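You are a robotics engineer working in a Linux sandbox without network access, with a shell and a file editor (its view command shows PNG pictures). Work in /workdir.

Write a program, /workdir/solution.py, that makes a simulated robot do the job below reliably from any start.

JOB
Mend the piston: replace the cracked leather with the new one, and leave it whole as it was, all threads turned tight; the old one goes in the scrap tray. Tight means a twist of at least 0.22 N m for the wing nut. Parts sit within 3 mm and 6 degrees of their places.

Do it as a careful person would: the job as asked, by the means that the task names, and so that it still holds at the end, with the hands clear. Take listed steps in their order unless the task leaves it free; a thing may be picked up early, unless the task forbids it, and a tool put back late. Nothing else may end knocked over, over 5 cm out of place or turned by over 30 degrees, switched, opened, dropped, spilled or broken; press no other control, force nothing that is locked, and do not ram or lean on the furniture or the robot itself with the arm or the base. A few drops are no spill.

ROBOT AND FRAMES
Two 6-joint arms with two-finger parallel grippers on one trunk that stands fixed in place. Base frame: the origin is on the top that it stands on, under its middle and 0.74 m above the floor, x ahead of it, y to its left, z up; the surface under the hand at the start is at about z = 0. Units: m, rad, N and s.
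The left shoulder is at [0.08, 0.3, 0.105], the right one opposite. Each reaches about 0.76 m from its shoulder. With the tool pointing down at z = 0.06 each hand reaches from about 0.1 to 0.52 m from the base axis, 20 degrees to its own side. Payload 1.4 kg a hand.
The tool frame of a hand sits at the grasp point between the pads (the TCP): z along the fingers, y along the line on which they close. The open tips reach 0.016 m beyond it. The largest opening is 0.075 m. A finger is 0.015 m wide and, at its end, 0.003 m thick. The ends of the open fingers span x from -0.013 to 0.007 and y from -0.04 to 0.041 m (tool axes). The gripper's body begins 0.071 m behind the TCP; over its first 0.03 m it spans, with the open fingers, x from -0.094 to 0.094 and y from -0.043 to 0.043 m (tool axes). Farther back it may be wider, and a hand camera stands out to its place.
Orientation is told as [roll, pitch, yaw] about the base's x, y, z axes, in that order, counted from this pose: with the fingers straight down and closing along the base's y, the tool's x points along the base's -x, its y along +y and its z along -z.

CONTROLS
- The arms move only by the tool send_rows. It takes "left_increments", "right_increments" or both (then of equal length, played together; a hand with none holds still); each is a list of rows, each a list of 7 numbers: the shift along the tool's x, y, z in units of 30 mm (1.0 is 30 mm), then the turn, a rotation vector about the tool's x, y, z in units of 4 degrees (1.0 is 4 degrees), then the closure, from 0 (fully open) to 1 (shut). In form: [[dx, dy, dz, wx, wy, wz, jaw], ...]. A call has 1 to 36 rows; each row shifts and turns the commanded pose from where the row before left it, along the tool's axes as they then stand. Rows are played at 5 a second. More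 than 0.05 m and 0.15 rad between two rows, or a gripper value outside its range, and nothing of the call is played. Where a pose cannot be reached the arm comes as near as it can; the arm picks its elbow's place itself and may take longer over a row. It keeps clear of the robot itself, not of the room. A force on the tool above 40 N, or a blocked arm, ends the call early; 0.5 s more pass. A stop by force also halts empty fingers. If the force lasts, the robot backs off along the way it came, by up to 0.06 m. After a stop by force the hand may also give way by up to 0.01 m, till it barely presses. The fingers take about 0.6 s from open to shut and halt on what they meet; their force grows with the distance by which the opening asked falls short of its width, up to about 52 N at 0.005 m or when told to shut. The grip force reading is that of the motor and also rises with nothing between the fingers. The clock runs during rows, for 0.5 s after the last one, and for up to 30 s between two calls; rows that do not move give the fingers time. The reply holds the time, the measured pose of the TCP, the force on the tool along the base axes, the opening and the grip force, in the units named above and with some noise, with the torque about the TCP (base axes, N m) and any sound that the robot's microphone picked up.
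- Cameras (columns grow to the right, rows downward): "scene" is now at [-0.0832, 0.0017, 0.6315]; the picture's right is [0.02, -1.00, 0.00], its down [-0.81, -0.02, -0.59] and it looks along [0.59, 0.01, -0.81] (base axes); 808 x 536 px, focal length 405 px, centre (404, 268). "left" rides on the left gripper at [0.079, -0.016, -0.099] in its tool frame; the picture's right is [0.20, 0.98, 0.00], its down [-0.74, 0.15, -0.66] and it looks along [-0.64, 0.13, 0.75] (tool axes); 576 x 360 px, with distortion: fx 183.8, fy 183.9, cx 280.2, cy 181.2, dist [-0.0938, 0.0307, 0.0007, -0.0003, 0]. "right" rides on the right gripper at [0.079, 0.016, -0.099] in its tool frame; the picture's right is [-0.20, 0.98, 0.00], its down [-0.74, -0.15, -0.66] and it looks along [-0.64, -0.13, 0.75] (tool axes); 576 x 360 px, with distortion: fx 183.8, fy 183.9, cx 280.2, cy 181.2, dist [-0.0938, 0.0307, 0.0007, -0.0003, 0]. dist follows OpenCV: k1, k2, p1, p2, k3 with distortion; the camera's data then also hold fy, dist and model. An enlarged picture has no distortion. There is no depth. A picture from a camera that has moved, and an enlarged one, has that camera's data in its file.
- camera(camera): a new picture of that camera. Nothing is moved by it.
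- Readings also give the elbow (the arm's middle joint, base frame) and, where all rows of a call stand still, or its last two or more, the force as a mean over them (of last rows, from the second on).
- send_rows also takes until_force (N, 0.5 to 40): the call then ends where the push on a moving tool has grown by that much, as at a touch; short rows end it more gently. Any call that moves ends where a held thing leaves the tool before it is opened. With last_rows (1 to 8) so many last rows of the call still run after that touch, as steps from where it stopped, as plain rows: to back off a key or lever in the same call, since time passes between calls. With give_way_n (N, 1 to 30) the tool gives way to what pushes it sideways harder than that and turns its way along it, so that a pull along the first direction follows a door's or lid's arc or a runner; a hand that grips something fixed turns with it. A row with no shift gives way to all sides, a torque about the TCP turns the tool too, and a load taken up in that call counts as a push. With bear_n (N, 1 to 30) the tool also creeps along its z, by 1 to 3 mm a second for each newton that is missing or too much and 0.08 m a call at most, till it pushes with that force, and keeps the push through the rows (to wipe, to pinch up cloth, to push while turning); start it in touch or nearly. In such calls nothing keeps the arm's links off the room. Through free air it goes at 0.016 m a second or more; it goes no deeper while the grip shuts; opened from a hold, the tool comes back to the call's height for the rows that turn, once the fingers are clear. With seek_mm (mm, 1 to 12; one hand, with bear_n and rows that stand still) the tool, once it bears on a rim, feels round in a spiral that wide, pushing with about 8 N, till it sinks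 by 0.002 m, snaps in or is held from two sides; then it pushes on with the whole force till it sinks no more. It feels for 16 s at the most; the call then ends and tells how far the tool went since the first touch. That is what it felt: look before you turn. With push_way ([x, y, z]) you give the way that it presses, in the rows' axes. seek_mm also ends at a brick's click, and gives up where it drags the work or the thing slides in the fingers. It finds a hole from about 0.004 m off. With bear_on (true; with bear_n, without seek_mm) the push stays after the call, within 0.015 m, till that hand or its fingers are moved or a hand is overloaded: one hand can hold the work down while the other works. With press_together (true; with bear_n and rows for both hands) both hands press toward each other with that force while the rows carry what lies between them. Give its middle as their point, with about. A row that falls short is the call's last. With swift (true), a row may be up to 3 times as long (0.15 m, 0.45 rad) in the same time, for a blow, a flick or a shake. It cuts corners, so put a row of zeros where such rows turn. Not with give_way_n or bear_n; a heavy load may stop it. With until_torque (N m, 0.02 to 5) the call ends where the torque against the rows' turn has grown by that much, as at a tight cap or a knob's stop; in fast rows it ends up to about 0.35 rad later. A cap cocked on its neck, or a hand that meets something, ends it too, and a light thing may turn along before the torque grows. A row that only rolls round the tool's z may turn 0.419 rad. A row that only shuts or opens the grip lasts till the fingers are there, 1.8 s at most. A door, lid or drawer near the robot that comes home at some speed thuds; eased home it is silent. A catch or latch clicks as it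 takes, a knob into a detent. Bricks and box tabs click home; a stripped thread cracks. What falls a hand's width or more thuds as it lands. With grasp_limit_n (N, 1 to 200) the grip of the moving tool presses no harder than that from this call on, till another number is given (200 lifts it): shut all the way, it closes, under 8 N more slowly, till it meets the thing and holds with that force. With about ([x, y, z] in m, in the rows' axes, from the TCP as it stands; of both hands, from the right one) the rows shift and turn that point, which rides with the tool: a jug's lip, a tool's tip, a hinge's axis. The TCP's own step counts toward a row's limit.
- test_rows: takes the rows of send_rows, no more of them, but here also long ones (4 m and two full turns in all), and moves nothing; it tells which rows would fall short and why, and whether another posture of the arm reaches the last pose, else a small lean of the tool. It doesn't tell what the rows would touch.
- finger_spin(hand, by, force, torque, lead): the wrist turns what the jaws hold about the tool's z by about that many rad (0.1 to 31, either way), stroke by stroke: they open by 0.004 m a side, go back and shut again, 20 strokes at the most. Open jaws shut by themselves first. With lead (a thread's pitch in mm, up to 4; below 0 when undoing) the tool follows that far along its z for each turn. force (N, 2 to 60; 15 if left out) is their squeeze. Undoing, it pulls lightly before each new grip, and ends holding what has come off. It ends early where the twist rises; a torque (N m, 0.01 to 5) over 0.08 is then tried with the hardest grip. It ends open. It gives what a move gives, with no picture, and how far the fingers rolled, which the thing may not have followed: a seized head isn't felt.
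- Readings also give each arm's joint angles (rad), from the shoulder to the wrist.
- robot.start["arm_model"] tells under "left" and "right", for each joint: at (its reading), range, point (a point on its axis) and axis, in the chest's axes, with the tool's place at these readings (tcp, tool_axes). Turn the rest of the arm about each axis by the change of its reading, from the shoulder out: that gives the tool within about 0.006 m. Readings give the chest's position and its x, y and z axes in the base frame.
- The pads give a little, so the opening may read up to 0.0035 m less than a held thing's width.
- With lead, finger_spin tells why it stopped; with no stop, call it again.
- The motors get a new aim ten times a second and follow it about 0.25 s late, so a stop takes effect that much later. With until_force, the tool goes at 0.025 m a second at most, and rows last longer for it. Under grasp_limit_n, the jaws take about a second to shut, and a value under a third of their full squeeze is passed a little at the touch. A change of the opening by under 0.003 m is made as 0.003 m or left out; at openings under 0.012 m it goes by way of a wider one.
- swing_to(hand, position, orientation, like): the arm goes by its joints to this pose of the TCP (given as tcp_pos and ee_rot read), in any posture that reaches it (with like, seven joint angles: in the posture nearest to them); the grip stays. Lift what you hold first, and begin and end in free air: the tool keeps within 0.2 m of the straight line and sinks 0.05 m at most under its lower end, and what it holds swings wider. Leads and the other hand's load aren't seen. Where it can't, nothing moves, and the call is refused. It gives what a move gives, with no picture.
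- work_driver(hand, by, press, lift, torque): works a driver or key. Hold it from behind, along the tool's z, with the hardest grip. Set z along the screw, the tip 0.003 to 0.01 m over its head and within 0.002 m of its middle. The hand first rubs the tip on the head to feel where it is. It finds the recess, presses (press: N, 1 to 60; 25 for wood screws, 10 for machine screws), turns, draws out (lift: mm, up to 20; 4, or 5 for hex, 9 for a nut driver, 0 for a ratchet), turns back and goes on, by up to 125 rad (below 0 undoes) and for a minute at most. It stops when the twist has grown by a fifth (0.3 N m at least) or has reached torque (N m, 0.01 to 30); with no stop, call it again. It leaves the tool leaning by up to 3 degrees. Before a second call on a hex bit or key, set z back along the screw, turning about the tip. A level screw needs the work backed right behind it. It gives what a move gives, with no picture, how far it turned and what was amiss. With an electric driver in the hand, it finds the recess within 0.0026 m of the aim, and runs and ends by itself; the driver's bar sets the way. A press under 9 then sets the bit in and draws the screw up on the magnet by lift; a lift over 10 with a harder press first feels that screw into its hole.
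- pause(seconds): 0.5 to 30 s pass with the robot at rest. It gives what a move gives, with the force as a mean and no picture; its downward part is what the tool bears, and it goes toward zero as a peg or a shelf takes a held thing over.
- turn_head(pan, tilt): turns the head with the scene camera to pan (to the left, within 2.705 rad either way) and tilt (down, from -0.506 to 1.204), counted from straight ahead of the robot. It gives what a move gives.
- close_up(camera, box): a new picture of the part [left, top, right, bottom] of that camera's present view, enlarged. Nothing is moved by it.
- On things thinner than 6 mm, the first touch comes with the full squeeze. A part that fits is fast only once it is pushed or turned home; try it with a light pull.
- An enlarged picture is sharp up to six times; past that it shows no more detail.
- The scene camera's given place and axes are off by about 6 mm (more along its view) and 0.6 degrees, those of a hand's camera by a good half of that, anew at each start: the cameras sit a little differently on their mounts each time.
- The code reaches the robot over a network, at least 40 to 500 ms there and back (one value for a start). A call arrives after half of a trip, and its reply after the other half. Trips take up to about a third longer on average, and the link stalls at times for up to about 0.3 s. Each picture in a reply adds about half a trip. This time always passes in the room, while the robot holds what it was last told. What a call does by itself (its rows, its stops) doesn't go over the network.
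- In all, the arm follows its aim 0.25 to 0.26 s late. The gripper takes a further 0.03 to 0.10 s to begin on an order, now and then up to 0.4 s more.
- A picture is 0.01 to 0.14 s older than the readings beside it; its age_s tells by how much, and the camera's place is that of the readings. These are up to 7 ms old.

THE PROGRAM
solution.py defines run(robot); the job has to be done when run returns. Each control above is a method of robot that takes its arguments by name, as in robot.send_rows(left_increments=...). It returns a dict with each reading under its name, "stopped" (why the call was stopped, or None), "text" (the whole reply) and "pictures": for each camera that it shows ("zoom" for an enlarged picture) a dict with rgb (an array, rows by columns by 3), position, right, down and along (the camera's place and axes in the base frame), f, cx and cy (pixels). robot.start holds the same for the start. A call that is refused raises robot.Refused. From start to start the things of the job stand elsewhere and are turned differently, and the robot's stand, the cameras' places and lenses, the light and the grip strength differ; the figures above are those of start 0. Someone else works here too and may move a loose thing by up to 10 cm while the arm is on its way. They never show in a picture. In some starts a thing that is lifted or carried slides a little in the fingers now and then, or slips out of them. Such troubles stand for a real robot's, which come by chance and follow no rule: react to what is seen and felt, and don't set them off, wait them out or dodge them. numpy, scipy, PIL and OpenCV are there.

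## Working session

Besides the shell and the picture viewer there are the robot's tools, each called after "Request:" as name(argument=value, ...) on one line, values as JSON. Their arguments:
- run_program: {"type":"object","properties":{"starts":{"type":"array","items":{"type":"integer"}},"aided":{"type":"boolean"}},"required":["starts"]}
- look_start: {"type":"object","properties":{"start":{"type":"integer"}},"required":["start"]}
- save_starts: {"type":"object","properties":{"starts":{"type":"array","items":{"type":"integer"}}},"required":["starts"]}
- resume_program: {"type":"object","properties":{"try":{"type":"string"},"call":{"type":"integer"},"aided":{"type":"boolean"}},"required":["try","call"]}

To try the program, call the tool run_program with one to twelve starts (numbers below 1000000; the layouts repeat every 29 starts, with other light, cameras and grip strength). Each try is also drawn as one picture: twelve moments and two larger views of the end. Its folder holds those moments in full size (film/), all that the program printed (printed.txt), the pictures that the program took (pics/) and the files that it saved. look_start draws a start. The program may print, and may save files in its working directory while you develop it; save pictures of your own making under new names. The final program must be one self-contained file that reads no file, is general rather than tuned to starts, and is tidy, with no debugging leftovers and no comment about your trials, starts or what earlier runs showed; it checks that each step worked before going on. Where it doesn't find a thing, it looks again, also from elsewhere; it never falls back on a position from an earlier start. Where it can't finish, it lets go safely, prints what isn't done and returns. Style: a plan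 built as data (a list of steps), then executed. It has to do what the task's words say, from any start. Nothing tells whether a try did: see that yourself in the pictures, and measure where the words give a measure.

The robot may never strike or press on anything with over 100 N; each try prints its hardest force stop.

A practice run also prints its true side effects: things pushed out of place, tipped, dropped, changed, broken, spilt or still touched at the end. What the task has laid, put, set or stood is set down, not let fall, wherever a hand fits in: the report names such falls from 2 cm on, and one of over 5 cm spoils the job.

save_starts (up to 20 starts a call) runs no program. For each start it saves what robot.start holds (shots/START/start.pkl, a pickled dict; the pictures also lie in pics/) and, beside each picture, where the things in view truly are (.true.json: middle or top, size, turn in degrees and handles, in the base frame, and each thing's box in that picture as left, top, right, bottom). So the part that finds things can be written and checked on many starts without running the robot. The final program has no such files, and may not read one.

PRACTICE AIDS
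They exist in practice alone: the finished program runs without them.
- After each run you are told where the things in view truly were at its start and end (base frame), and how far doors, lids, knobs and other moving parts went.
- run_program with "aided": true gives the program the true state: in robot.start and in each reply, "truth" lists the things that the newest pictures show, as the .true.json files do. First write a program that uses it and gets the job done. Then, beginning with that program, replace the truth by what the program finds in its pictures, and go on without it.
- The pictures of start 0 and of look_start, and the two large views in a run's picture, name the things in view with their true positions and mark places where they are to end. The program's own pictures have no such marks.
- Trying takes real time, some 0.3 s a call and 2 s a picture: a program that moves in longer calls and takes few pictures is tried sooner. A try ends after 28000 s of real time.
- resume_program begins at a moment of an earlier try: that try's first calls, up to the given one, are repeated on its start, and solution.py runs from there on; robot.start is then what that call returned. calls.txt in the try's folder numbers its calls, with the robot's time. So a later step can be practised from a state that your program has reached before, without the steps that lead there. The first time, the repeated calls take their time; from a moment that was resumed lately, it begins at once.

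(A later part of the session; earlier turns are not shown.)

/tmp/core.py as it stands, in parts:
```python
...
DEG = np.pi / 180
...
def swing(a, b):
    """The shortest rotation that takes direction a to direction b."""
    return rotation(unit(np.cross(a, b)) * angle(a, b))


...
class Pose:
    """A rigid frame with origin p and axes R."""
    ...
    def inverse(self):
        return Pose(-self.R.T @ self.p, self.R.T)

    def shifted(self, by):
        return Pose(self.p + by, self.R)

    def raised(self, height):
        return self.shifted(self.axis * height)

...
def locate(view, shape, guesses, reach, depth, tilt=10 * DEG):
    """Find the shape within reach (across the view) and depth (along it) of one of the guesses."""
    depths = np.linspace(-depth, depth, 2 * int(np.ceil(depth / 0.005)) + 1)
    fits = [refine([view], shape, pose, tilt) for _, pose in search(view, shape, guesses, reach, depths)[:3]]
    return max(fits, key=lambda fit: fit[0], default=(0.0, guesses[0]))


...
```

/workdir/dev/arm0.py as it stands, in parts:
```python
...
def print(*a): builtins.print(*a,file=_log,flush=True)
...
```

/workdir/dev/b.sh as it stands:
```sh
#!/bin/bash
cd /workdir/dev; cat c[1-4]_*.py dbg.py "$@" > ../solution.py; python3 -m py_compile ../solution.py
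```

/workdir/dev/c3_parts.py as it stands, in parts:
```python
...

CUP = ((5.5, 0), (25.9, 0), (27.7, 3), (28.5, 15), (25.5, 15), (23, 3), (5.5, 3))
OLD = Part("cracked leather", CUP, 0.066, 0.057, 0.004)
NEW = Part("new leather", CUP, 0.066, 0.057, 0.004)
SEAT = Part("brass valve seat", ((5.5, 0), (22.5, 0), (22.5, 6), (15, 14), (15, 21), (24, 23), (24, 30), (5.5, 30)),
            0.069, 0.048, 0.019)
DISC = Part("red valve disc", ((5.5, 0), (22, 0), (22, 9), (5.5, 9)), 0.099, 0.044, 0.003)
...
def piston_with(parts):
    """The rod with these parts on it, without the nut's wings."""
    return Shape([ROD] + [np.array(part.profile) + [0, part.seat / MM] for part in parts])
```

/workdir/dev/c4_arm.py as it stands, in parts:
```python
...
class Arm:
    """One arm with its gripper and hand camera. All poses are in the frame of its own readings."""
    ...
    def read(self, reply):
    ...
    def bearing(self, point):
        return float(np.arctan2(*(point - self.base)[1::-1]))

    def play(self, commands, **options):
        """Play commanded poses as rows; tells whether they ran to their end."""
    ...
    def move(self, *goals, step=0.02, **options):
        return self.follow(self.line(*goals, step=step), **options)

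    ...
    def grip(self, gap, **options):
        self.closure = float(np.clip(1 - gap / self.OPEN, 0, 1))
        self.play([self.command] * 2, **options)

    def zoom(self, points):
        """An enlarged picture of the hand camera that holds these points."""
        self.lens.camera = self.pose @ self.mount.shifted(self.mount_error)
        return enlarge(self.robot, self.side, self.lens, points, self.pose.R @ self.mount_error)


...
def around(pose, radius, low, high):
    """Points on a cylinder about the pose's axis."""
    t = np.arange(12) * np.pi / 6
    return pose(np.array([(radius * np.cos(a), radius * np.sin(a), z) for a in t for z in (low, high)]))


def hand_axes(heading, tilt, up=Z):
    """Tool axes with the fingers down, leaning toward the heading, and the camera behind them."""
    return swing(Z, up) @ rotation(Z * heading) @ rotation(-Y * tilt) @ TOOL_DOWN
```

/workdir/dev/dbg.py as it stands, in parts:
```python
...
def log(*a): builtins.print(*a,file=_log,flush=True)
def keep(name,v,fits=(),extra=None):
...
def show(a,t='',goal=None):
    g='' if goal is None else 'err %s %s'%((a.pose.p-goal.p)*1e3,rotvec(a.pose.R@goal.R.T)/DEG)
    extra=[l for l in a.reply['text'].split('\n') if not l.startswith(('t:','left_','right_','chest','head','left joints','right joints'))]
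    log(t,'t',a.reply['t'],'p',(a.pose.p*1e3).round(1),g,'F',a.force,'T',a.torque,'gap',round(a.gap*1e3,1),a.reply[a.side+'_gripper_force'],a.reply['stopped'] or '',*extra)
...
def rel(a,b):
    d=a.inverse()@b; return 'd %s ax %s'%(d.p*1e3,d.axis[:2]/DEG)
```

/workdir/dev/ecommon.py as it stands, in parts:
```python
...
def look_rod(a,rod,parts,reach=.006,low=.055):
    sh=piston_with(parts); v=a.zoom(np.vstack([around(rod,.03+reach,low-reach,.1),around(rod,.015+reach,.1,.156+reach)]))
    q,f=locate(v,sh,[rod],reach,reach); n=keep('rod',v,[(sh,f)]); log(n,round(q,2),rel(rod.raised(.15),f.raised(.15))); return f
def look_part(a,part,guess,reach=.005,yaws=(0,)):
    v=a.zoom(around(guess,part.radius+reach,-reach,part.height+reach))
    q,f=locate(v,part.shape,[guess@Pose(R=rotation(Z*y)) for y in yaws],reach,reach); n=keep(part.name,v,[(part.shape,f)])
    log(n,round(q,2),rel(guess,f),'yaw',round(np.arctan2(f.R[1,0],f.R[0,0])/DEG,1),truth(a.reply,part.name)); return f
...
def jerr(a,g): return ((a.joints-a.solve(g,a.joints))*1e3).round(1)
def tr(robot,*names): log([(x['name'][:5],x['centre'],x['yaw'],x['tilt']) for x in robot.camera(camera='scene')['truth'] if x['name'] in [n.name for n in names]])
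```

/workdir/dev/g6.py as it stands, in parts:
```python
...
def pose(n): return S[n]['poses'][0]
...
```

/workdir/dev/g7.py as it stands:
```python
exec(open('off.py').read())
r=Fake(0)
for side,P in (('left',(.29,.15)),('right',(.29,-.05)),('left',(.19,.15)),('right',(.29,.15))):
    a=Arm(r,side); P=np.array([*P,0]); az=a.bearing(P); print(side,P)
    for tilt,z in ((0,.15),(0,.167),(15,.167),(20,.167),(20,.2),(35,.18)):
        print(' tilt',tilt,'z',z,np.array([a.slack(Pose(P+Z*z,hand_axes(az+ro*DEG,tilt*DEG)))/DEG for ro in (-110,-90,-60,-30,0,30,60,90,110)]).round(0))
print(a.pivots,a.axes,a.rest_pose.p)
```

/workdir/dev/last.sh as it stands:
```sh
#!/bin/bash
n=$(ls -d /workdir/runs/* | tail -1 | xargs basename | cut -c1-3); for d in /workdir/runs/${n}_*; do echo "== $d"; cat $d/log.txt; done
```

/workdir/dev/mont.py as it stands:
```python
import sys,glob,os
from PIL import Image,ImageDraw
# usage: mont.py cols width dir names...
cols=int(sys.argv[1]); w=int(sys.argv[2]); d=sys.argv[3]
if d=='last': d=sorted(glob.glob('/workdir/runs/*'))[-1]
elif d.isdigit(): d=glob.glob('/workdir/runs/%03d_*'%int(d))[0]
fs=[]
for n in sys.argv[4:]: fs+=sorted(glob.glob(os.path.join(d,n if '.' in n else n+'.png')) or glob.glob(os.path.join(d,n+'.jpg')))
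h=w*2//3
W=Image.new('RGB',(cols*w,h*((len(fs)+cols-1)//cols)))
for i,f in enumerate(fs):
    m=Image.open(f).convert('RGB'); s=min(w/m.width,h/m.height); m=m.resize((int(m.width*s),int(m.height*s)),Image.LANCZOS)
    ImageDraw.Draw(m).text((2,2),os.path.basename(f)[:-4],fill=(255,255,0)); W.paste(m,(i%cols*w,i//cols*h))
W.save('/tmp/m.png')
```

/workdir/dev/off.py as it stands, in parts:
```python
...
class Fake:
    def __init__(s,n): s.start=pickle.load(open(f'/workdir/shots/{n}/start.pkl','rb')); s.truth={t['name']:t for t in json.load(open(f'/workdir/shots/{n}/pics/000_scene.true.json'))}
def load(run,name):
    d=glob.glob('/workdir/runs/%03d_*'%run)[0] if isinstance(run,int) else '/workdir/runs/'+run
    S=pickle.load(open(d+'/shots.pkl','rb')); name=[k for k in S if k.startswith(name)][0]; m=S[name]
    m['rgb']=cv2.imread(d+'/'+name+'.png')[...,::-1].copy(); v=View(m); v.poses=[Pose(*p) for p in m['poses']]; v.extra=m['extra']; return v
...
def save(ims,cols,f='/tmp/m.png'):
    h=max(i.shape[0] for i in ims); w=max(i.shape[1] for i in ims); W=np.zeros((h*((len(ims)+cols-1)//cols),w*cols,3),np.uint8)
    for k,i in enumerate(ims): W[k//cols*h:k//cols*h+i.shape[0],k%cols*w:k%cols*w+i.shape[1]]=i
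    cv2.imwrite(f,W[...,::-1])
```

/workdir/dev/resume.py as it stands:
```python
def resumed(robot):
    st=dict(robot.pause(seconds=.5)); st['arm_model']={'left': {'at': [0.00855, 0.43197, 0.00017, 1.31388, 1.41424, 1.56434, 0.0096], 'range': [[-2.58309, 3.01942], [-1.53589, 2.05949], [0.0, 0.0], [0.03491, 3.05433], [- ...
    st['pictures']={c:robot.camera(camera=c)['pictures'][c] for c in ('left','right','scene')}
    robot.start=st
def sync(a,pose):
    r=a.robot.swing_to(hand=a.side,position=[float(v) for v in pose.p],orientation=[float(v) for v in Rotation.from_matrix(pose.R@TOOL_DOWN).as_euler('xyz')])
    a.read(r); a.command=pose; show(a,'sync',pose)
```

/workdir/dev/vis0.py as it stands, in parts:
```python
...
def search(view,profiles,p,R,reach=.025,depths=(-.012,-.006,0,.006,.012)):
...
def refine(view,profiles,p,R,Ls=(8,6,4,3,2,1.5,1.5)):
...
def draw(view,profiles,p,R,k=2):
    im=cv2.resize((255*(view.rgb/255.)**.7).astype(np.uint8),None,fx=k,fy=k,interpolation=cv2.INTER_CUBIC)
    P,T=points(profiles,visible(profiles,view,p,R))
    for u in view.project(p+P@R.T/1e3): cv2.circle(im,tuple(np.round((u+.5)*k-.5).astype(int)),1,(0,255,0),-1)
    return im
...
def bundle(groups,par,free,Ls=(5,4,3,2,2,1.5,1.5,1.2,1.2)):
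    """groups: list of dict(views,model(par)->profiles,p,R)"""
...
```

```bash
cd /workdir/dev; sed -i "s/000_scene.true.json'))}/000_scene.true.json'))['things']}/" off.py; python3 g7.py; python3 - <<'E'
import json
for n in range(29):
    T={t['name']:t for t in json.load(open(f'/workdir/shots/{n}/pics/000_scene.true.json'))['things']}
    g=lambda k:(T[k]['centre'][:2],T[k]['yaw']) if k in T else None
    print(n,g('wing nut')[0],'new',g('new leather') and g('new leather')[0],'tray',g('scrap tray'),'leaf',g('piston leaflet'),[k for k in T if k not in('new leather','brass valve seat','red valve disc','iron valve weight','steel collar','wing nut','cracked leather','scrap','piston leaflet','scrap tray','seedling pot')])
E
```

```text
left [0.29 0.15 0.  ]
 tilt 0 z 0.15 [7. 7. 7. 6. 6. 6. 7. 7. 7.]
 tilt 0 z 0.167 [3. 3. 3. 2. 2. 2. 3. 3. 3.]
 tilt 15 z 0.167 [-4.  2.  9. 15. 17. 15.  9.  2. -4.]
 tilt 20 z 0.167 [-6.  1. 11. 19. 22. 19. 11.  1. -6.]
 tilt 20 z 0.2 [-14.  -7.   4.  12.  15.  12.   4.  -7. -14.]
 tilt 35 z 0.18 [-19.  -7.  13.  30.  35.  30.  13.  -7. -19.]
right [ 0.29 -0.05  0.  ]
 tilt 0 z 0.15 [6. 5. 3. 1. 1. 1. 3. 5. 6.]
 tilt 0 z 0.167 [ 2.  1. -1. -3. -4. -3. -1.  1.  2.]
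 tilt 15 z 0.167 [-6. -1.  8. 14. 16. 14.  8. -1. -6.]
 tilt 20 z 0.167 [-9. -2. 11. 19. 23. 19. 11. -2. -9.]
 tilt 20 z 0.2 [-18. -10.   2.  11.  15.  11.   2. -10. -19.]
 tilt 35 z 0.18 [-24.  -9.  15.  33.  39.  33.  15.  -9. -24.]
left [0.19 0.15 0.  ]
 tilt 0 z 0.15 [4. 5. 6. 6. 7. 6. 6. 5. 4.]
 tilt 0 z 0.167 [0. 1. 2. 3. 3. 3. 2. 1. 0.]
 tilt 15 z 0.167 [-5. -0.  7. 12. 14. 12.  7. -0. -5.]
 tilt 20 z 0.167 [-8. -2.  8. 15. 18. 15.  8. -2. -8.]
 tilt 20 z 0.2 [-15.  -9.   1.   8.  11.   8.   1.  -9. -15.]
 tilt 35 z 0.18 [-19. -11.   6.  21.  27.  21.   6. -11. -19.]
right [0.29 0.15 0.  ]
 tilt 0 z 0.15 [-57. -57. -57. -57. -57. -57. -57. -57. -57.]
 tilt 0 z 0.167 [-57. -57. -57. -57. -57. -57. -57. -57. -57.]
 tilt 15 z 0.167 [-57. -57. -57. -57. -57. -57. -57. -57. -57.]
 tilt 20 z 0.167 [-57. -57. -57. -57. -57. -57. -57. -57. -57.]
 tilt 20 z 0.2 [-57. -57. -57. -57. -57. -57. -57. -57. -57.]
 tilt 35 z 0.18 [-57. -57. -57.  20.  30.  20. -57. -57. -57.]
[[ 0.06 -0.3   0.06]
 [ 0.08 -0.3   0.11]
 [ 0.19 -0.3   0.34]
 [ 0.44 -0.3   0.36]
 [ 0.48 -0.3   0.29]
 [ 0.44 -0.3   0.25]] [[ 0.    0.    1.  ]
 [-0.01  1.    0.  ]
 [-0.01  1.    0.  ]
 [-0.01  1.    0.  ]
 [-1.   -0.01  0.02]
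 [-0.02  0.01 -1.  ]] [ 0.4  -0.3   0.12]
0 [0.29, 0.15] new [0.374, 0.094] tray ([0.37, -0.1], -90.0) leaf ([0.614, 0.278], -91.0) []
1 [0.29, 0.15] new [0.393, 0.1] tray ([0.37, -0.1], -90.0) leaf ([0.56, 0.275], -89.0) []
2 [0.29, 0.15] new [0.162, 0.165] tray ([0.37, -0.1], -90.0) leaf ([0.575, 0.19], -98.0) []
3 [0.29, 0.15] new [0.155, 0.144] tray ([0.293, -0.107], 172.0) leaf ([0.564, 0.289], -83.0) []
4 [0.29, 0.15] new [0.172, 0.151] tray ([0.37, -0.1], -90.0) leaf ([0.571, 0.173], -96.0) []
5 [0.29, -0.05] new [0.255, 0.073] tray ([0.25, -0.314], -135.0) leaf ([0.559, -0.028], -84.0) []
6 [0.29, 0.15] new [0.141, 0.081] tray ([0.283, -0.094], -90.0) leaf ([0.594, 0.235], -90.0) []
7 [0.29, 0.15] new [0.19, 0.122] tray ([0.298, -0.054], -7.0) leaf ([0.539, 0.209], -89.0) []
8 [0.29, 0.15] new [0.165, 0.041] tray ([0.37, -0.1], -90.0) leaf ([0.615, 0.194], -92.0) []
9 [0.29, 0.15] new [0.353, 0.078] tray ([0.37, -0.1], -90.0) leaf ([0.57, 0.152], -91.0) []
10 [0.29, 0.15] new [0.195, -0.076] tray ([0.37, -0.1], -90.0) leaf ([0.557, 0.168], -91.0) []
11 [0.29, 0.15] new [0.318, 0.02] tray ([0.37, -0.1], -90.0) leaf ([0.593, 0.223], -85.0) []
12 [0.29, 0.15] new [0.148, 0.178] tray ([0.37, -0.1], -90.0) leaf ([0.575, 0.16], -92.0) []
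13 [0.29, 0.15] new [0.193, 0.135] tray ([0.297, -0.08], 154.0) leaf ([0.572, 0.251], -85.0) []
14 [0.29, 0.15] new [0.132, 0.185] tray ([0.228, -0.113], 69.0) leaf ([0.586, 0.305], -100.0) []
15 [0.29, 0.15] new [0.229, 0.024] tray ([0.37, -0.1], -90.0) leaf ([0.495, 0.314], -73.0) []
16 [0.29, 0.15] new [0.167, 0.093] tray ([0.283, -0.116], 62.0) leaf ([0.57, 0.251], -94.0) []
17 [0.19, 0.15] new [0.309, 0.077] tray ([0.27, -0.1], -90.0) leaf ([0.509, 0.223], -87.0) []
18 [0.29, 0.15] new [0.102, 0.046] tray ([0.37, -0.1], -90.0) leaf ([0.497, 0.32], -100.0) []
19 [0.29, 0.15] new [0.218, 0.026] tray ([0.37, -0.1], -90.0) leaf ([0.613, 0.268], -89.0) []
20 [0.29, 0.15] new [0.403, 0.113] tray ([0.37, -0.1], -90.0) leaf ([0.575, 0.299], -96.0) []
21 [0.29, 0.15] new [0.337, 0.26] tray ([0.37, -0.1], -90.0) leaf ([0.526, 0.266], -94.0) []
22 [0.29, 0.15] new [0.222, -0.007] tray ([0.37, -0.1], -90.0) leaf ([0.571, 0.193], -91.0) []
23 [0.29, 0.15] new [0.145, -0.003] tray ([0.37, -0.1], -90.0) leaf ([0.475, 0.319], -100.0) []
24 [0.29, 0.15] new [0.385, 0.075] tray ([0.37, -0.1], -90.0) leaf ([0.586, 0.2], -85.0) []
25 [0.29, 0.15] new [0.232, 0.008] tray ([0.37, -0.1], -90.0) leaf ([0.588, 0.242], -97.0) []
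26 [0.24, 0.15] new [0.116, -0.086] tray ([0.32, -0.1], -90.0) leaf ([0.533, 0.179], -83.0) []
27 [0.29, 0.15] new [0.225, 0.016] tray ([0.37, -0.1], -90.0) leaf ([0.558, 0.296], -103.0) []
28 [0.29, 0.15] new [0.151, 0.089] tray ([0.37, -0.1], -90.0) leaf ([0.526, 0.202], -89.0) []
```

```bash
cd /workdir/dev; python3 - <<'E'
from PIL import Image
W=Image.new('RGB',(1616,1072))
for i,n in enumerate((23,18,21,5)):
    W.paste(Image.open(f'/workdir/shots/{n}/pics/000_scene.png').convert('RGB'),(i%2*808,i//2*536))
W.save('/tmp/m.png')
E
```

```text
(no output)
```

View /tmp/m.png

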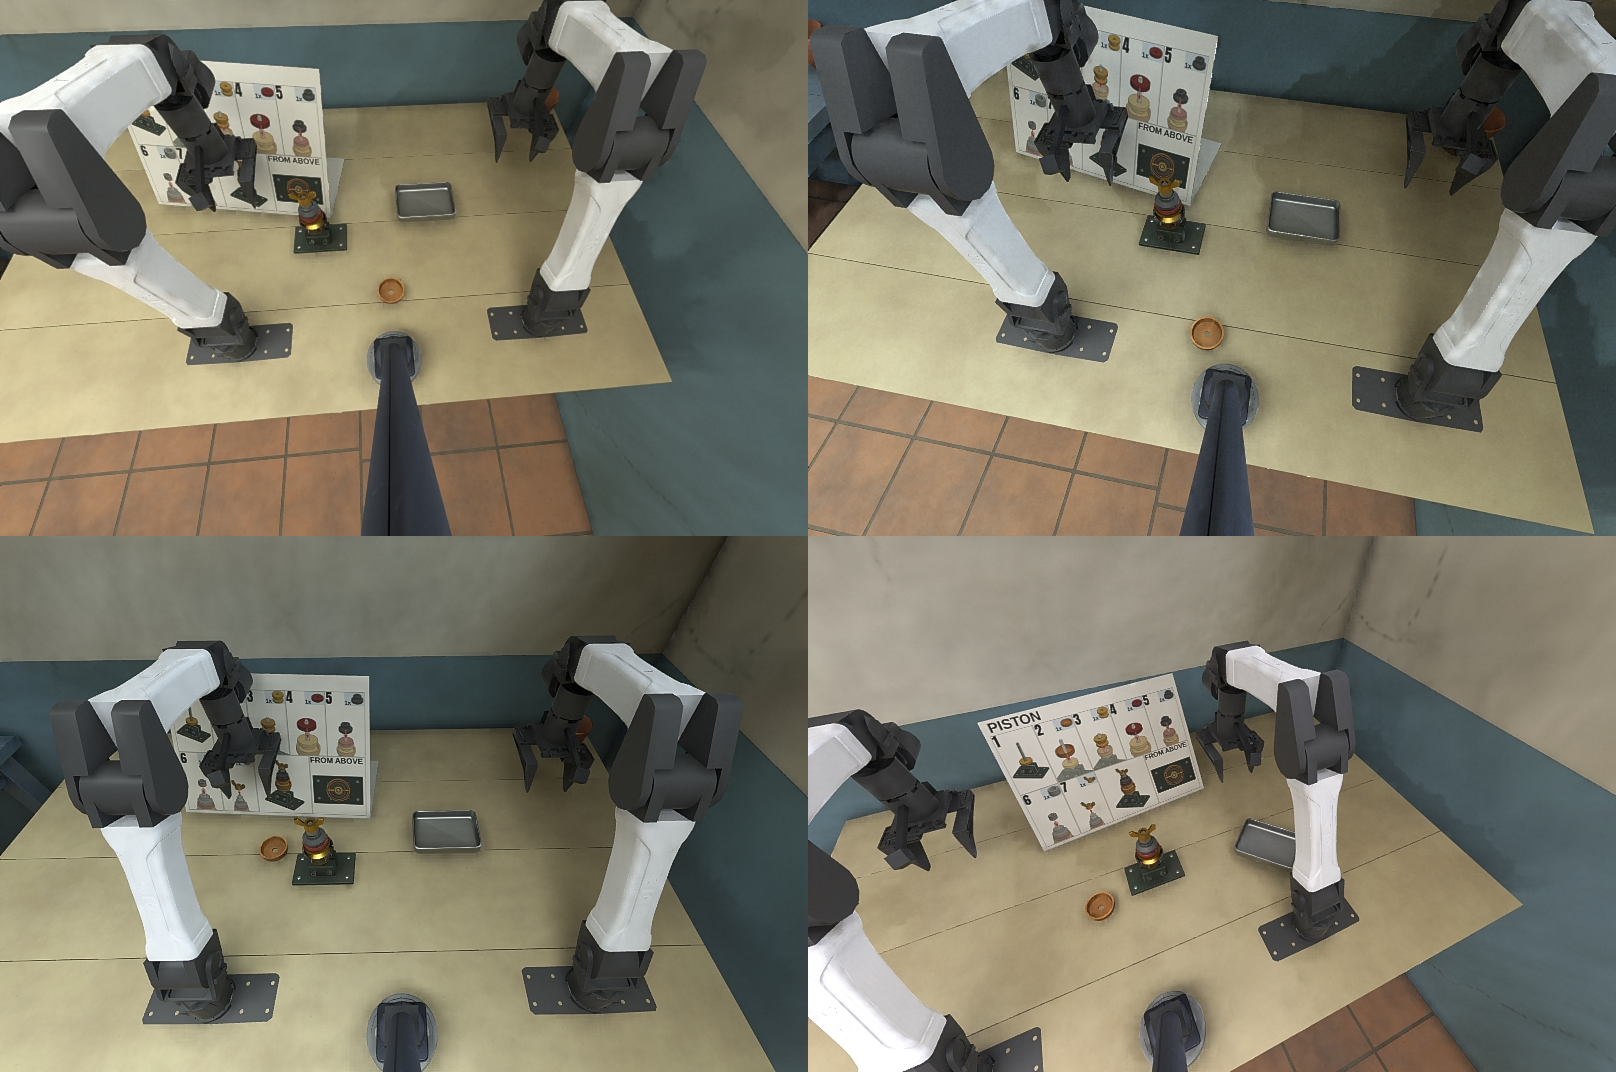

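```bash
cd /workdir/dev; cat > g8.py <<'E'
from vis0 import *
np.set_printoptions(precision=2,suppress=True,linewidth=150)
par=dict(lr0=26.5,lz1=5,lr1=28,lr2=28.5,lri=25.5,lb=3,lrb=23.5,lh=5.5,sr0=22,srb=21,szb=1,sz0=5,sz0b=13,sn=15.2,sz1b=21,sz1=24,sh=5.5,shc=6.3,sr=24)
class O: pass
def o(q):
    x=O(); x.__dict__.update(q); return x
def up(p,z): return [(r,h+z) for r,h in p]
def cup(q): q=o(q); return [(q.lh,0),(q.lr0,0),(q.lr1,q.lz1),(q.lr2,15),(q.lri,15),(q.lrb,q.lb),(q.lh,q.lb)]
def seat(q): q=o(q); return [(q.shc,0),(q.srb,0),(q.sr0,q.szb),(q.sr0,q.sz0),(q.sn,q.sz0b),(q.sn,q.sz1b),(24,q.sz1),(24,30),(q.sh,30),(q.sh,.8)]
M=dict(sl=lambda q:[up(cup(q),-3),seat(q)],cup=lambda q:[cup(q)],s=lambda q:[seat(q)])
G=[]
def add(m,run,n,srch=0,dz=0):
    S=pickle.load(open(glob.glob('/workdir/runs/%03d_*'%run)[0]+'/shots.pkl','rb')); n=[k for k in S if k.startswith(n)][0]
    v=load(run,n); p,R=S[n]['poses'][0]; p=p+R[:,2]*dz
    if srch: sc,p=search(v,M[m](par),p,R,reach=srch,depths=np.arange(-srch,srch+.001,.004))
    p,R,q=refine(v,M[m](par),p,R); print(n,round(q,2)); G.append(dict(views=[v],model=M[m],p=p,R=R))
for n in ('000','001','002','010','012'): add('cup',18,n)
for n in ('010','013','014'): add('s',16,n)
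for n in ('000','003','004'): add('sl',16,n)
add('s',16,'009',.012,.04)
bundle(G,par,[k for k in par if k not in('lr2','sr')],(8,6,5,4,3,2,2,1.5,1.5))
print({k:round(float(v),2) for k,v in par.items()})
save([draw(g['views'][-1],g['model'](par),g['p'],g['R'],1) for g in G],3)
E
time python3 g8.py
```

```text
000_new 0.84
001_new 0.75
002_new 0.72
010_new 0.73
012_new 0.56
010_held 0.61
013_held 0.69
014_parked 0.78
000_held 0.54
003_bview 0.64
004_bview 0.51
009_leather 0.51
{'lr0': 25.92, 'lz1': 2.2, 'lr1': 27.49, 'lr2': 28.5, 'lri': 25.44, 'lb': 3.51, 'lrb': 22.96, 'lh': 5.53, 'sr0': 22.5, 'srb': 21.01, 'szb': 1.98, 'sz0': 6.0, 'sz0b': 11.1, 'sn': 15.03, 'sz1b': 20.46, 'sz1': 22.96, 'sh': 5.47, 'shc': 6.63, 'sr': 24.0}
real	0m18.230s
user	0m26.730s
sys	0m0.369s
```

View /tmp/m.png

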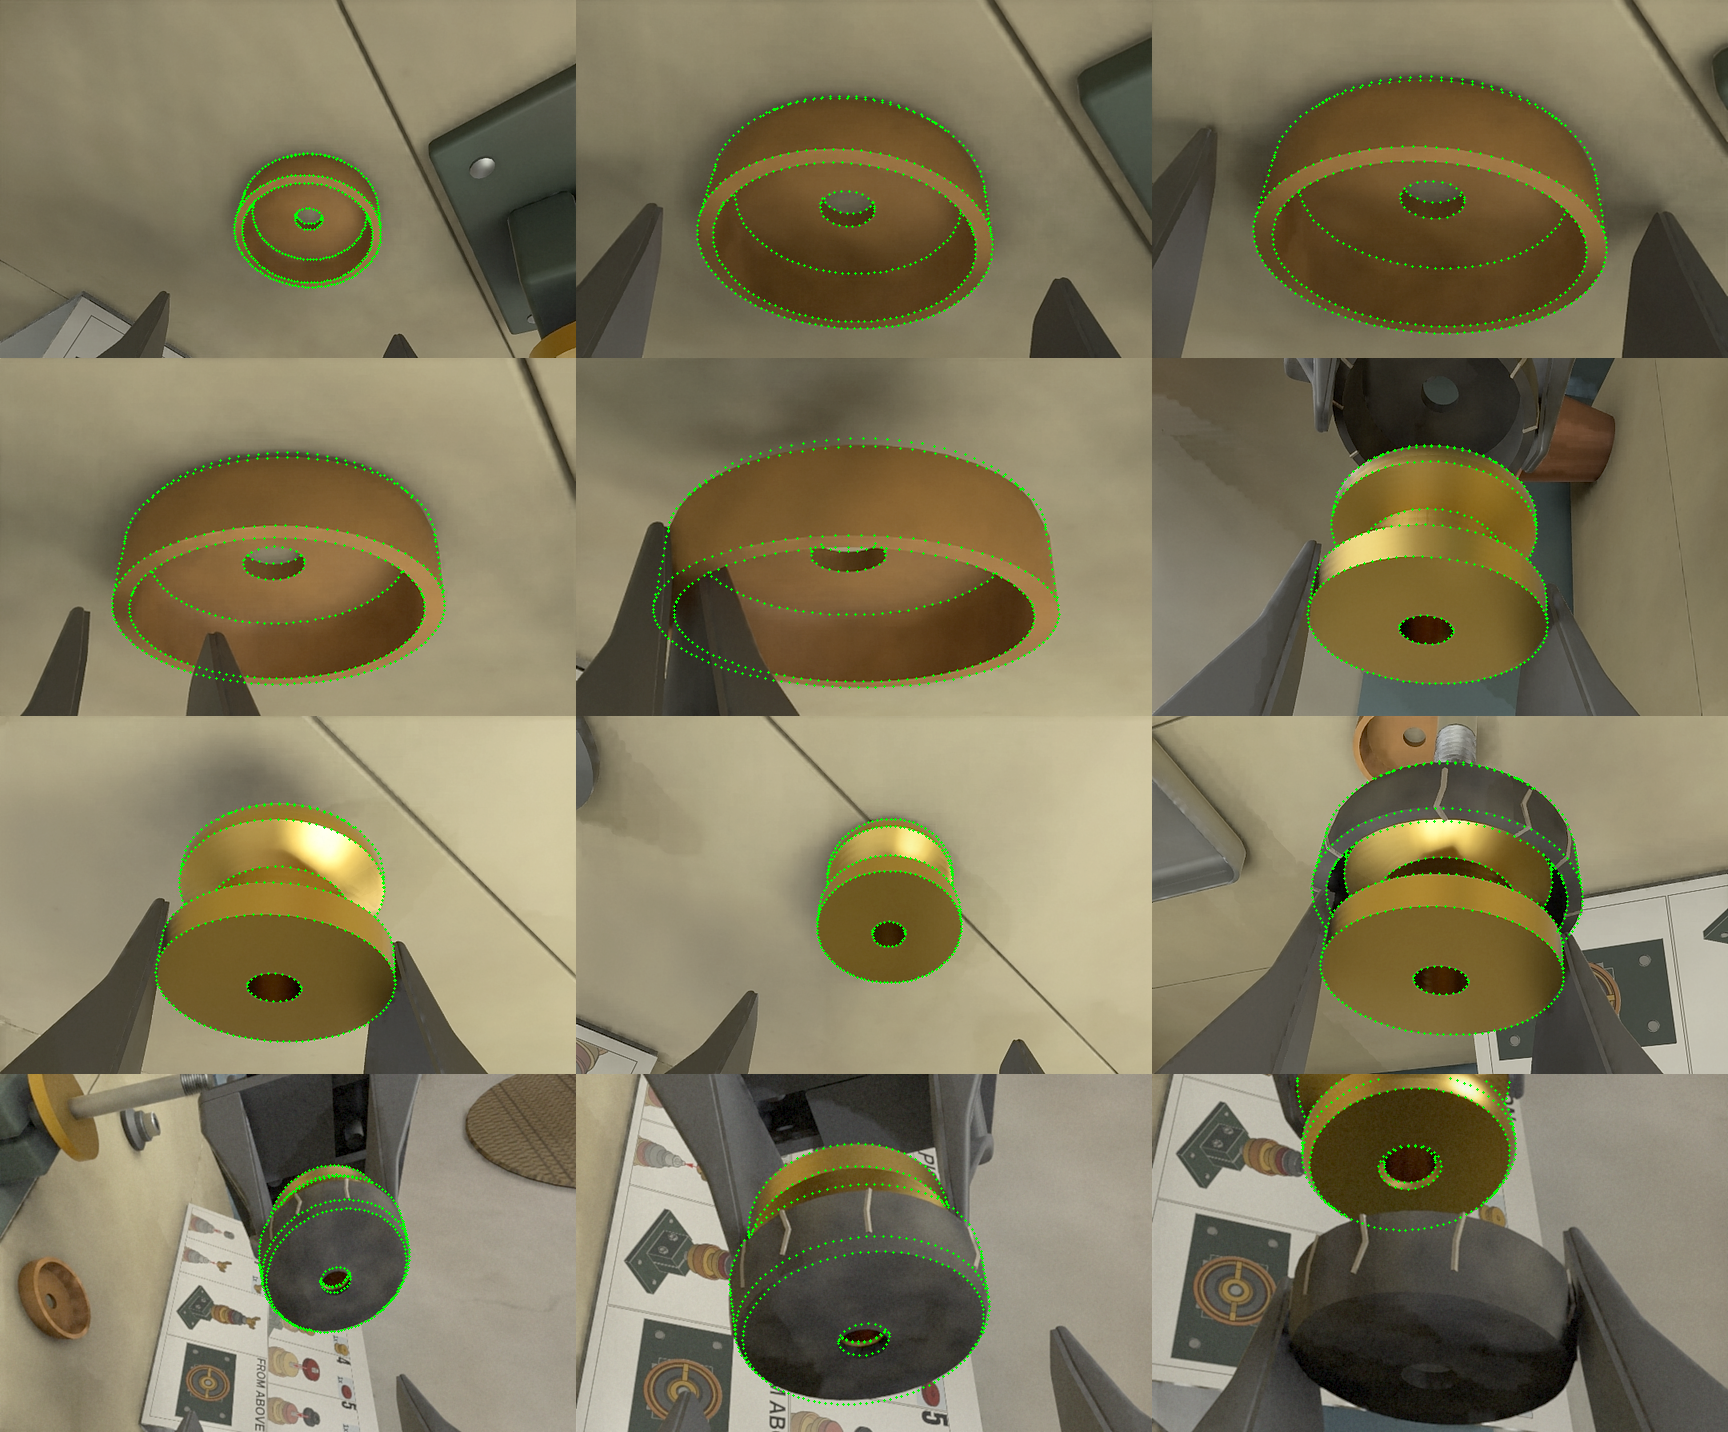

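```bash
cd /workdir/dev; python3 - <<'E'
s=open('c3_parts.py').read()
s=s.replace("CUP = ((5.5, 0), (25.9, 0), (27.7, 3), (28.5, 15), (25.5, 15), (23, 3), (5.5, 3))","CUP = ((5.5, 0), (25.3, 0), (27.5, 2.3), (28.5, 15), (25.5, 15), (24, 3.3), (5.5, 3.3))")
s=s.replace("((5.5, 0), (22.5, 0), (22.5, 6), (15, 14), (15, 21), (24, 23), (24, 30), (5.5, 30))","((5.5, 1), (6.5, 0), (21, 0), (22.5, 2), (22.5, 6), (15, 11), (15, 20.5), (24, 23), (24, 30), (5.5, 30))")
open('c3_parts.py','w').write(s)
E
cat >> ecommon.py <<'E'
def hand(f,z,az,tilt=20*DEG,y=0):
    R=hand_axes(az,tilt,f.axis); return Pose(f([0,0,z])-R@[.0015,y,.013],R)
def both(a,part,held,rod,parts,tilt=5*DEG):
    g=a.pose@held
    v=a.zoom(np.vstack([around(rod,.034,.05,.1),around(g,part.radius+.005,-.005,part.height+.005)]))
    q1,f=locate(v,part.shape,[g],.004,.004); v.covers=[(part.shape,f)]
    sh=piston_with(parts); q2,r=locate(v,sh,[rod],.006,.006,tilt); v.covers=[]
    n=keep('both',v,[(part.shape,f),(sh,r)]); log(n,round(q1,2),round(q2,2),'held',rel(g,f),'rod',rel(rod.raised(.152),r.raised(.152)),'PART',rel(r.raised(.152),f))
    return a.pose.inverse()@f,r
def onrod(a,held,rod,z):
    f=a.pose@held; return Pose(rod([0,0,z]),swing(f.axis,rod.axis)@f.R)@held.inverse()
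def pick(a,part,N,az,tilt=20*DEG,y=0,tips=None,gap=.075,force=30):
    tips=tips or part.tips; yaws=np.arange(0,180,10)*DEG if part.wing else (0,)
    f=Pose(N); a.grip(gap); a.move(hand(f,.2,a.bearing(N)),hand(f,part.height+.04,az,tilt,y))
    f=look_part(a,part,f,.02,yaws)
    a.move(hand(f,part.height+.004,az,tilt,y)); f=look_part(a,part,f,.006)
    a.move(hand(f,tips,az,tilt,y),step=.005); a.grip(0,grasp_limit_n=force); show(a,'grip')
    held=a.pose.inverse()@f; a.move(a.pose.shifted(Z*.03)); f=look_part(a,part,a.pose@held,.005); log(rel(a.pose,f))
    return a.pose.inverse()@f
E
cat > e12.py <<'E'
def run(robot):
    resumed(robot)
    a=Arm(robot,'left'); a.mount_error=np.array([-.0035,-.0007,.0015])
    P=np.array([.29,.15,0]); az=a.bearing(P)
    sync(a,hand(Pose(P),.2,az)); rod0=look_rod(a,Pose(P),(),.02); parts=()
    for part,N,kw in ((NEW,[.374,.094,0],dict(az=40*DEG,tilt=35*DEG,y=.0265,tips=.007,gap=.024,force=40)),(SEAT,[.339,.496,0],dict(force=50)),(DISC,[.251,.462,0],dict(force=30))):
        N=np.array(N); kw.setdefault('az',a.bearing(N)); log('=====',part.name)
        held=pick(a,part,N,**kw); a.load=3 if part is SEAT else 0; rod=rod0
        g=hand(rod,.18+kw.get('tips',part.tips),az,kw.get('tilt',20*DEG),kw.get('y',0))
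        a.move(hand(Pose(N),.19+part.tips,a.bearing(N),30*DEG),g); show(a,'hover',g); log(jerr(a,g))
        held,rod=both(a,part,held,rod,parts)
        for z in (.157,.155):
            g=onrod(a,held,rod,z); a.move(g,step=.005); show(a,'near',g); log(jerr(a,g)); held,rod=both(a,part,held,rod,parts,.3*DEG)
        for i in range(3):
            a.play([a.command]*2,bear_n=5,seek_mm=4,push_way=[float(v) for v in a.command.R.T@-rod.axis]); show(a,'seek'); held,rod=both(a,part,held,rod,parts,1*DEG)
            z=rod.inverse()((a.pose@held).p)[2]
            if z<.144: break
        a.command=a.pose
        for z in np.linspace(z,part.seat,int((z-part.seat)/.03)+2)[1:]:
            g=onrod(a,held,rod,z); a.move(g,step=.005); show(a,'down',g); held,rod=both(a,part,held,rod,parts,1*DEG)
        a.load=0; a.grip(kw.get('gap',.075)); show(a,'open'); held,rod=both(a,part,held,rod,parts,1*DEG)
        a.move(a.pose.shifted(rod.axis*(.18-part.seat))); parts+=(part,); sync(a,hand(Pose(P),.2,az)); rod0=look_rod(a,rod0,parts,.01); tr(robot,part)
E
./b.sh ecommon.py resume.py e12.py
```

```text
(no output)
```

Request:
resume_program(try="016_start0", call=294, aided=true)

```text
start 0: the program ran to its end; ended at 801 s after 83 calls; force stops 0; side effects: none; picture: runs/019_start0/film.png
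truly, at the start (base frame, m): new leather middle [0.374, 0.094, 0.008], turned -98.0 degrees; brass valve seat middle [0.29, 0.15, 0.084], turned -90.0 degrees; red valve disc middle [0.29, 0.15, 0.104], turned -90.0 degrees; iron valve weight middle [0.29, 0.15, 0.119], turned -90.0 degrees; steel collar middle [0.29, 0.15, 0.136], turned -90.0 degrees; wing nut middle [0.29, 0.15, 0.154], turned -90.0 degrees; cracked leather middle [0.29, 0.15, 0.073], turned -90.0 degrees; scrap top [0.37, -0.1, 0.004], turned -90.0 degrees; piston leaflet middle [0.614, 0.278, 0.133], turned -91.0 degrees; scrap tray middle [0.37, -0.1, 0.012], turned -90.0 degrees; seedling pot middle [0.65, -0.44, 0.043], turned 0.0 degrees
truly, at the end (base frame, m): new leather middle [0.289, 0.15, 0.074], turned -163.0 degrees; brass valve seat middle [0.289, 0.15, 0.085], turned -92.0 degrees; red valve disc middle [0.323, 0.488, 0.005], turned -21.0 degrees; iron valve weight middle [0.382, 0.39, 0.011], turned -42.0 degrees; steel collar middle [0.382, 0.39, 0.028], turned -41.0 degrees; wing nut middle [0.285, 0.382, 0.012], turned 86.0 degrees; cracked leather middle [0.369, -0.099, 0.012], turned 89.0 degrees; scrap top [0.366, -0.094, 0.004], turned -90.0 degrees; scrap tray middle [0.366, -0.094, 0.012], turned -90.0 degrees; piston leaflet middle [0.614, 0.278, 0.133], turned -91.0 degrees; seedling pot middle [0.65, -0.44, 0.043], turned 0.0 degrees
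```

```bash
cd /workdir/dev; ./last.sh | sed 's/{.name.*//' | cut -c1-420; python3 mont.py 5 360 last 'o*both.jpg'
```

```text
== /workdir/runs/019_start0
sync t 633.2 p [285.  153.3 211.5] err [-2.46  1.64 -1.23] [-0.08  0.27 -0.34] F [-1.1  1.2 -2.7] T [ 0.   -0.03 -0.04] gap 74.9 0.0 
000_rod 0.83 d [-3.02  8.37 -2.61] ax [ 1.47 -0.14]
===== new leather
001_new_leather 0.87 d [-4.84  7.6   1.01] ax [ 3.67 -1.21] yaw 0.0 
002_new_leather 0.64 d [ 2.62 -0.03  0.4 ] ax [0.19 0.11] yaw 0.0 
grip t 649.2 p [384.9  80.   18.5]  F [-0.4 -0.7  1.1] T [ 0.06  0.08 -0.07] gap 3.6 44.7 
003_new_leather 0.55 d [-4.   -0.11  0.1 ] ax [-0.36  0.2 ] yaw -0.1 
d [ 9.63 26.2  16.05] ax [-33.01   0.94]
hover t 657.2 p [268.9 139.4 196.2] err [ 0.38 -0.07 -0.14] [0.16 0.03 0.16] F [ 1.3 -1.   0.6] T [-0.02 -0.01 -0.01] gap 3.6 44.2 
[ 1.3  3.2 -2.2  1.3  3.7  2.3]
004_both 0.63 0.9 held d [ 1.96  1.01 -0.83] ax [-1.19  1.11] rod d [ 4.35  0.02 -1.86] ax [ 1.47 -1.05] PART d [-7.53  1.38 28.57] ax [-0.04  3.04]
near t 660.1 p [275.  137.7 168.8] err [-0.17  0.17 -2.39] [ 0.61  0.28 -0.2 ] F [-0.1 -0.2  2.2] T [ 0.    0.02 -0.03] gap 3.6 43.4 
[ 2.9  7.   1.6  1.7  4.  -3.2]
005_both 0.62 0.97 held d [-0.03 -0.46 -0.43] ax [-0.4   0.51] rod d [ 1.04 -0.76  1.05] ax [ 0.04 -0.02] PART d [-1.56  0.92  1.25] ax [ 0.62 -0.07]
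near t 661.9 p [275.6 137.6 169.9] err [-0.84  0.83 -0.4 ] [-0.09  0.38  0.07] F [ 0.4  1.2 -1.3] T [-0.01  0.02 -0.01] gap 3.6 43.7 
[-4.3 -0.9  0.5  4.5 -6.3  0.2]
006_both 0.58 0.96 held d [ 0.26  0.41 -0.06] ax [-0.24  0.14] rod d [ 0.22 -0.14  0.1 ] ax [0.04 0.04] PART d [-0.72  0.81  2.23] ax [0.4  0.32]
seek t 681.0 p [274.6 141.4 162.9]  F [-2.9 -0.2  5.9] T [ 0.1  -0.14  0.03] gap 3.6 44.2  the left tool went since the first touch: [-0.0052, 0.0046, -0.0029]
007_both 0.67 0.95 held d [ 0.03 -0.03  0.15] ax [ 0.83 -0.85] rod d [ 1.88  1.62 -2.64] ax [-0.04 -0.75] PART d [-1.42  1.94 -1.19] ax [-8.58  4.92]
seek t 694.0 p [274.4 139.   98.5]  F [ 1.9 -1.1  2.7] T [ 0.06 -0.05 -0.03] gap 3.6 43.7  the left tool went since the first touch: [0.001, -0.0011, -0.065]
008_both 0.61 0.83 held d [ 0.08  0.22 -0.11] ax [-0.77  0.33] rod d [ 2.1  -3.04  1.12] ax [-0.17  0.31] PART d [ -0.4    0.24 -67.24] ax [-5.55  5.  ]
down t 696.4 p [275.4 137.9  80.9] err [-0.28  0.24  1.2 ] [-0.14 -0.37 -0.3 ] F [-0.7  0.3  6.3] T [ 0.03 -0.02  0.03] gap 3.6 43.7 
009_both 0.56 0.91 held d [-0.53 -0.86  0.69] ax [ 0.06 -0.06] rod d [0.19 0.16 1.86] ax [0.06 0.06] PART d [ -1.19   0.33 -85.92] ax [-0.48 -0.01]
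open t 698.4 p [273.2 134.8  80.4]  F [-1.3 -0.5  5.6] T [ 0.01 -0.09 -0.02] gap 23.5 0.0 
010_both 0.58 0.81 held d [-2.64  4.83  0.87] ax [ 0.48 -0.21] rod d [0.46 0.07 0.38] ax [-0.05 -0.06] PART d [ -0.12   0.76 -86.34] ax [0.02 0.06]
sync t 702.4 p [285.9 151.5 211.5] err [-1.56 -0.16 -1.23] [ 0.1  -0.34  0.13] F [-2.9  0.6 -2.7] T [-0.01 -0.04  0.03] gap 23.5 0.0 
011_rod 0.79 d [1.13 0.68 1.07] ax [ 1.21 -0.47]
[('new l', [0.289, 0.15, 0.074], -163.0, 0)]
===== brass valve seat
012_brass_valve_seat 0.88 d [-2.51 -7.28 -0.99] ax [2.36 1.53] yaw -0.0 
013_brass_valve_seat 0.97 d [1.64 0.73 0.64] ax [0.14 0.02] yaw -0.0 
grip t 716.9 p [336.1 488.1  30.9]  F [-1.8  0.2  2.2] T [-0.04 -0.05 -0.02] gap 46.8 51.9 
014_brass_valve_seat 0.87 d [0.31 0.99 0.05] ax [-0.1   0.02] yaw -0.2 
d [ 5.9   0.57 30.95] ax [-19.28  -0.08]
hover t 725.1 p [287.7 159.  210.3] err [-0.78 -1.06  0.07] [-0.33  0.14 -0.46] F [-1.3  2.1 -4.4] T [0.01 0.   0.  ] gap 46.8 52.1 
[ 0.7 -1.   0.8 -0.4 -8.1 -5.2]
015_both 0.94 0.83 held d [ 2.03  1.19 -0.19] ax [-0.1   0.14] rod d [-0.22 -2.1   1.08] ax [0.83 0.  ] PART d [ 2.78 -1.24 27.47] ax [-0.92  0.56]
near t 727.8 p [283.9 160.4 191.1] err [-0.16  0.23  2.94] [-0.18 -0.35  0.02] F [ 2.4  0.6 -0.2] T [0.03 0.05 0.  ] gap 46.8 51.8 
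[-0.1 -4.4 -7.3  4.9  0.5  0.1]
016_both 0.93 0.83 held d [-0.03 -0.28 -0.09] ax [-0.01  0.01] rod d [ 0.89 -0.27  0.36] ax [0.04 0.02] PART d [-1.31  0.36  7.51] ax [-0.38  0.17]
near t 729.7 p [285.2 160.4 187.6] err [0.06 0.41 1.05] [-0.25 -0.19  0.02] F [-0.7 -0.3 -1.1] T [0.03 0.01 0.01] gap 46.8 52.0 
[-2.7 -4.3  0.2 -0.9 -2.6 -1.8]
017_both 0.94 0.83 held d [-0.41 -0.1   0.08] ax [ 0.12 -0.12] rod d [ 0.56  0.75 -0.03] ax [ 0.02 -0.01] PART d [-0.7  -0.12  4.19] ax [-0.28  0.1 ]
seek t 743.2 p [284.8 159.6 104.9]  F [ 1.5 -0.9 -0.8] T [0.05 0.09 0.01] gap 46.8 52.0 
018_both 0.73 0.67 held d [ 0.03 -0.11  0.24] ax [-0.11  0.04] rod d [ 3.95 -1.42  0.31] ax [-0.26  0.21] PART d [ -0.27  -0.11 -78.42] ax [-0.21 -0.07]
down t 745.1 p [285.2 159.3 101.3] err [ 0.28 -0.48  0.98] [-0.4  -0.03  0.13] F [ 0.5 -0.5 -0.7] T [0.05 0.04 0.02] gap 46.8 51.6 
019_both 0.64 0.63 held d [-0.02  0.11 -0.29] ax [-0.04 -0.05] rod d [ 0.3   0.28 -0.18] ax [-0.13  0.11] PART d [ -0.14  -0.75 -82.09] ax [0.04 0.31]
open t 747.2 p [286.9 157.9 101.2]  F [ 0.7 -0.4  0.1] T [0.03 0.01 0.06] gap 74.6 0.0 
020_both 0.66 0.7 held d [-2.3  -1.32 -0.02] ax [0.82 0.25] rod d [-0.27  0.08  0.29] ax [-0.21  0.08] PART d [ -0.28  -0.62 -82.37] ax [ 0.31 -0.14]
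sync t 751.2 p [288.4 151.8 212.7] err [ 0.94  0.14 -0.03] [ 0.11  0.55 -0.45] F [ 1.9 -0.9  1.3] T [ 0.02  0.02 -0.03] gap 74.6 0.1 
021_rod 0.73 d [-0.8  -0.78  2.53] ax [0.36 0.08]
[('brass', [0.289, 0.15, 0.085], -92.0, 0)]
===== red valve disc
022_red_valve_disc 0.05 d [20.22  0.05 -1.88] ax [-0.21 -0.27] yaw 0.0 
023_red_valve_disc 0.04 d [-2.18  3.01  0.52] ax [-0.14 -0.56] yaw 0.0 
grip t 767.4 p [267.2 461.6  14.3]  F [-0.2 -1.5  3.7] T [0.01 0.05 0.01] gap 0.0 39.7 
024_red_valve_disc 0.1 d [ 4.61 -0.18  1.9 ] ax [0.58 0.49] yaw -0.1 
d [-1.69 -1.7  15.32] ax [-20.24  -0.3 ]
hover t 775.5 p [286.7 159.4 195.9] err [-0.64 -0.08 -0.9 ] [0.08 0.4  0.09] F [ 0.8  0.6 -0.5] T [ 0.03 -0.03 -0.01] gap 0.0 40.1 
[-0.   3.3  0.1  3.2 -1.8  2.2]
025_both 0.18 0.77 held d [ 0.38  7.17 -2.48] ax [-0.63  0.69] rod d [ 0.68 -1.51  0.09] ax [ 0.72 -0.01] PART d [ 7.5  -0.31 26.39] ax [0.57 0.12]
near t 778.1 p [277.6 160.3 174.6] err [-0.05  0.42 -0.35] [-0.09 -0.19  0.15] F [1.9 0.  1.1] T [-0.01 -0.02 -0.01] gap 0.0 40.4 
[-0.9 -4.7  5.8 -4.9  0.9  1.4]
026_both 0.17 0.7 held d [-9.16 -4.68  0.03] ax [6.12 3.54] rod d [ 1.36  0.18 -0.62] ax [-0.02 -0.09] PART d [-8.45  7.66  5.3 ] ax [ 4.99 -4.64]
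near t 780.2 p [283.8 154.4 171. ] err [-0.67  0.43 -0.56] [-0.09  0.2   0.22] F [ 0.3 -1.8  1.4] T [0.05 0.   0.02] gap 0.0 39.9 
[-1.9 -1.5  3.   0.5 -2.1  3.1]
027_both 0.22 0.71 held d [ 1.08 -4.21  4.8 ] ax [0.33 0.59] rod d [ 1.13  0.69 -1.1 ] ax [-0.08 -0.03] PART d [-5.51 -2.53  8.29] ax [ 0.94 -0.01]
seek t 790.3 p [277.2 141.8 114.3]  F [-0.4 -0.6 -0.5] T [-0.01 -0.03  0.  ] gap 0.0 40.0 stopped in row 2 (left hand): it sank and bears again, or is held from two sides; the commanded pose is now the measured one the left tool went since the first touch: [-0.0023, -0.0049, -0.0115] stopped in row 2 (left hand): it sank and bears again, or is held from two sides; the commanded pose is now the measured one
028_both 0.16 0.56 held d [-2.27 -2.34  3.82] ax [ 0.95 -2.49] rod d [ 4.15 -1.47 -0.89] ax [ 0.37 -0.69] PART d [-14.97 -13.75 -43.84] ax [-2.89  2.26]
down t 793.0 p [275.7 141.  116. ] err [-16.17 -14.49  11.67] [-4.38  2.64 -1.99] F [-10.8  -3.8   5.7] T [ 0.19 -0.54  0.11] gap 0.0 40.1 
029_both 0.15 0.52 held d [ 2.52  2.   -2.88] ax [-2.9   0.83] rod d [ 1.44 -0.38  0.42] ax [-0.06 -0.26] PART d [-16.33 -16.78 -45.41] ax [2.87 7.42]
open t 795.5 p [250.9 112.2 130.7]  F [-17.9 -12.1  12. ] T [ 0.75 -1.04  0.29] gap 72.5 0.0 
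030_both 0.15 0.53 held d [4.61 0.75 3.16] ax [-2.98  0.54] rod d [ 2.56  1.16 -0.3 ] ax [-0.54 -0.13] PART d [-43.98 -51.38 -26.8 ] ax [ 9.02 17.08]
sync t 799.6 p [287.8 152.6 211.6] err [ 0.34  0.94 -1.13] [-0.29 -0.15 -0.03] F [-1.4  1.5 -1.8] T [-0.03 -0.02  0.  ] gap 74.9 0.1 
031_rod 0.59 d [ 0.42 -0.17 -0.85] ax [ 0.54 -0.33]
[('red v', [0.323, 0.488, 0.005], -21.0, 0)]
```

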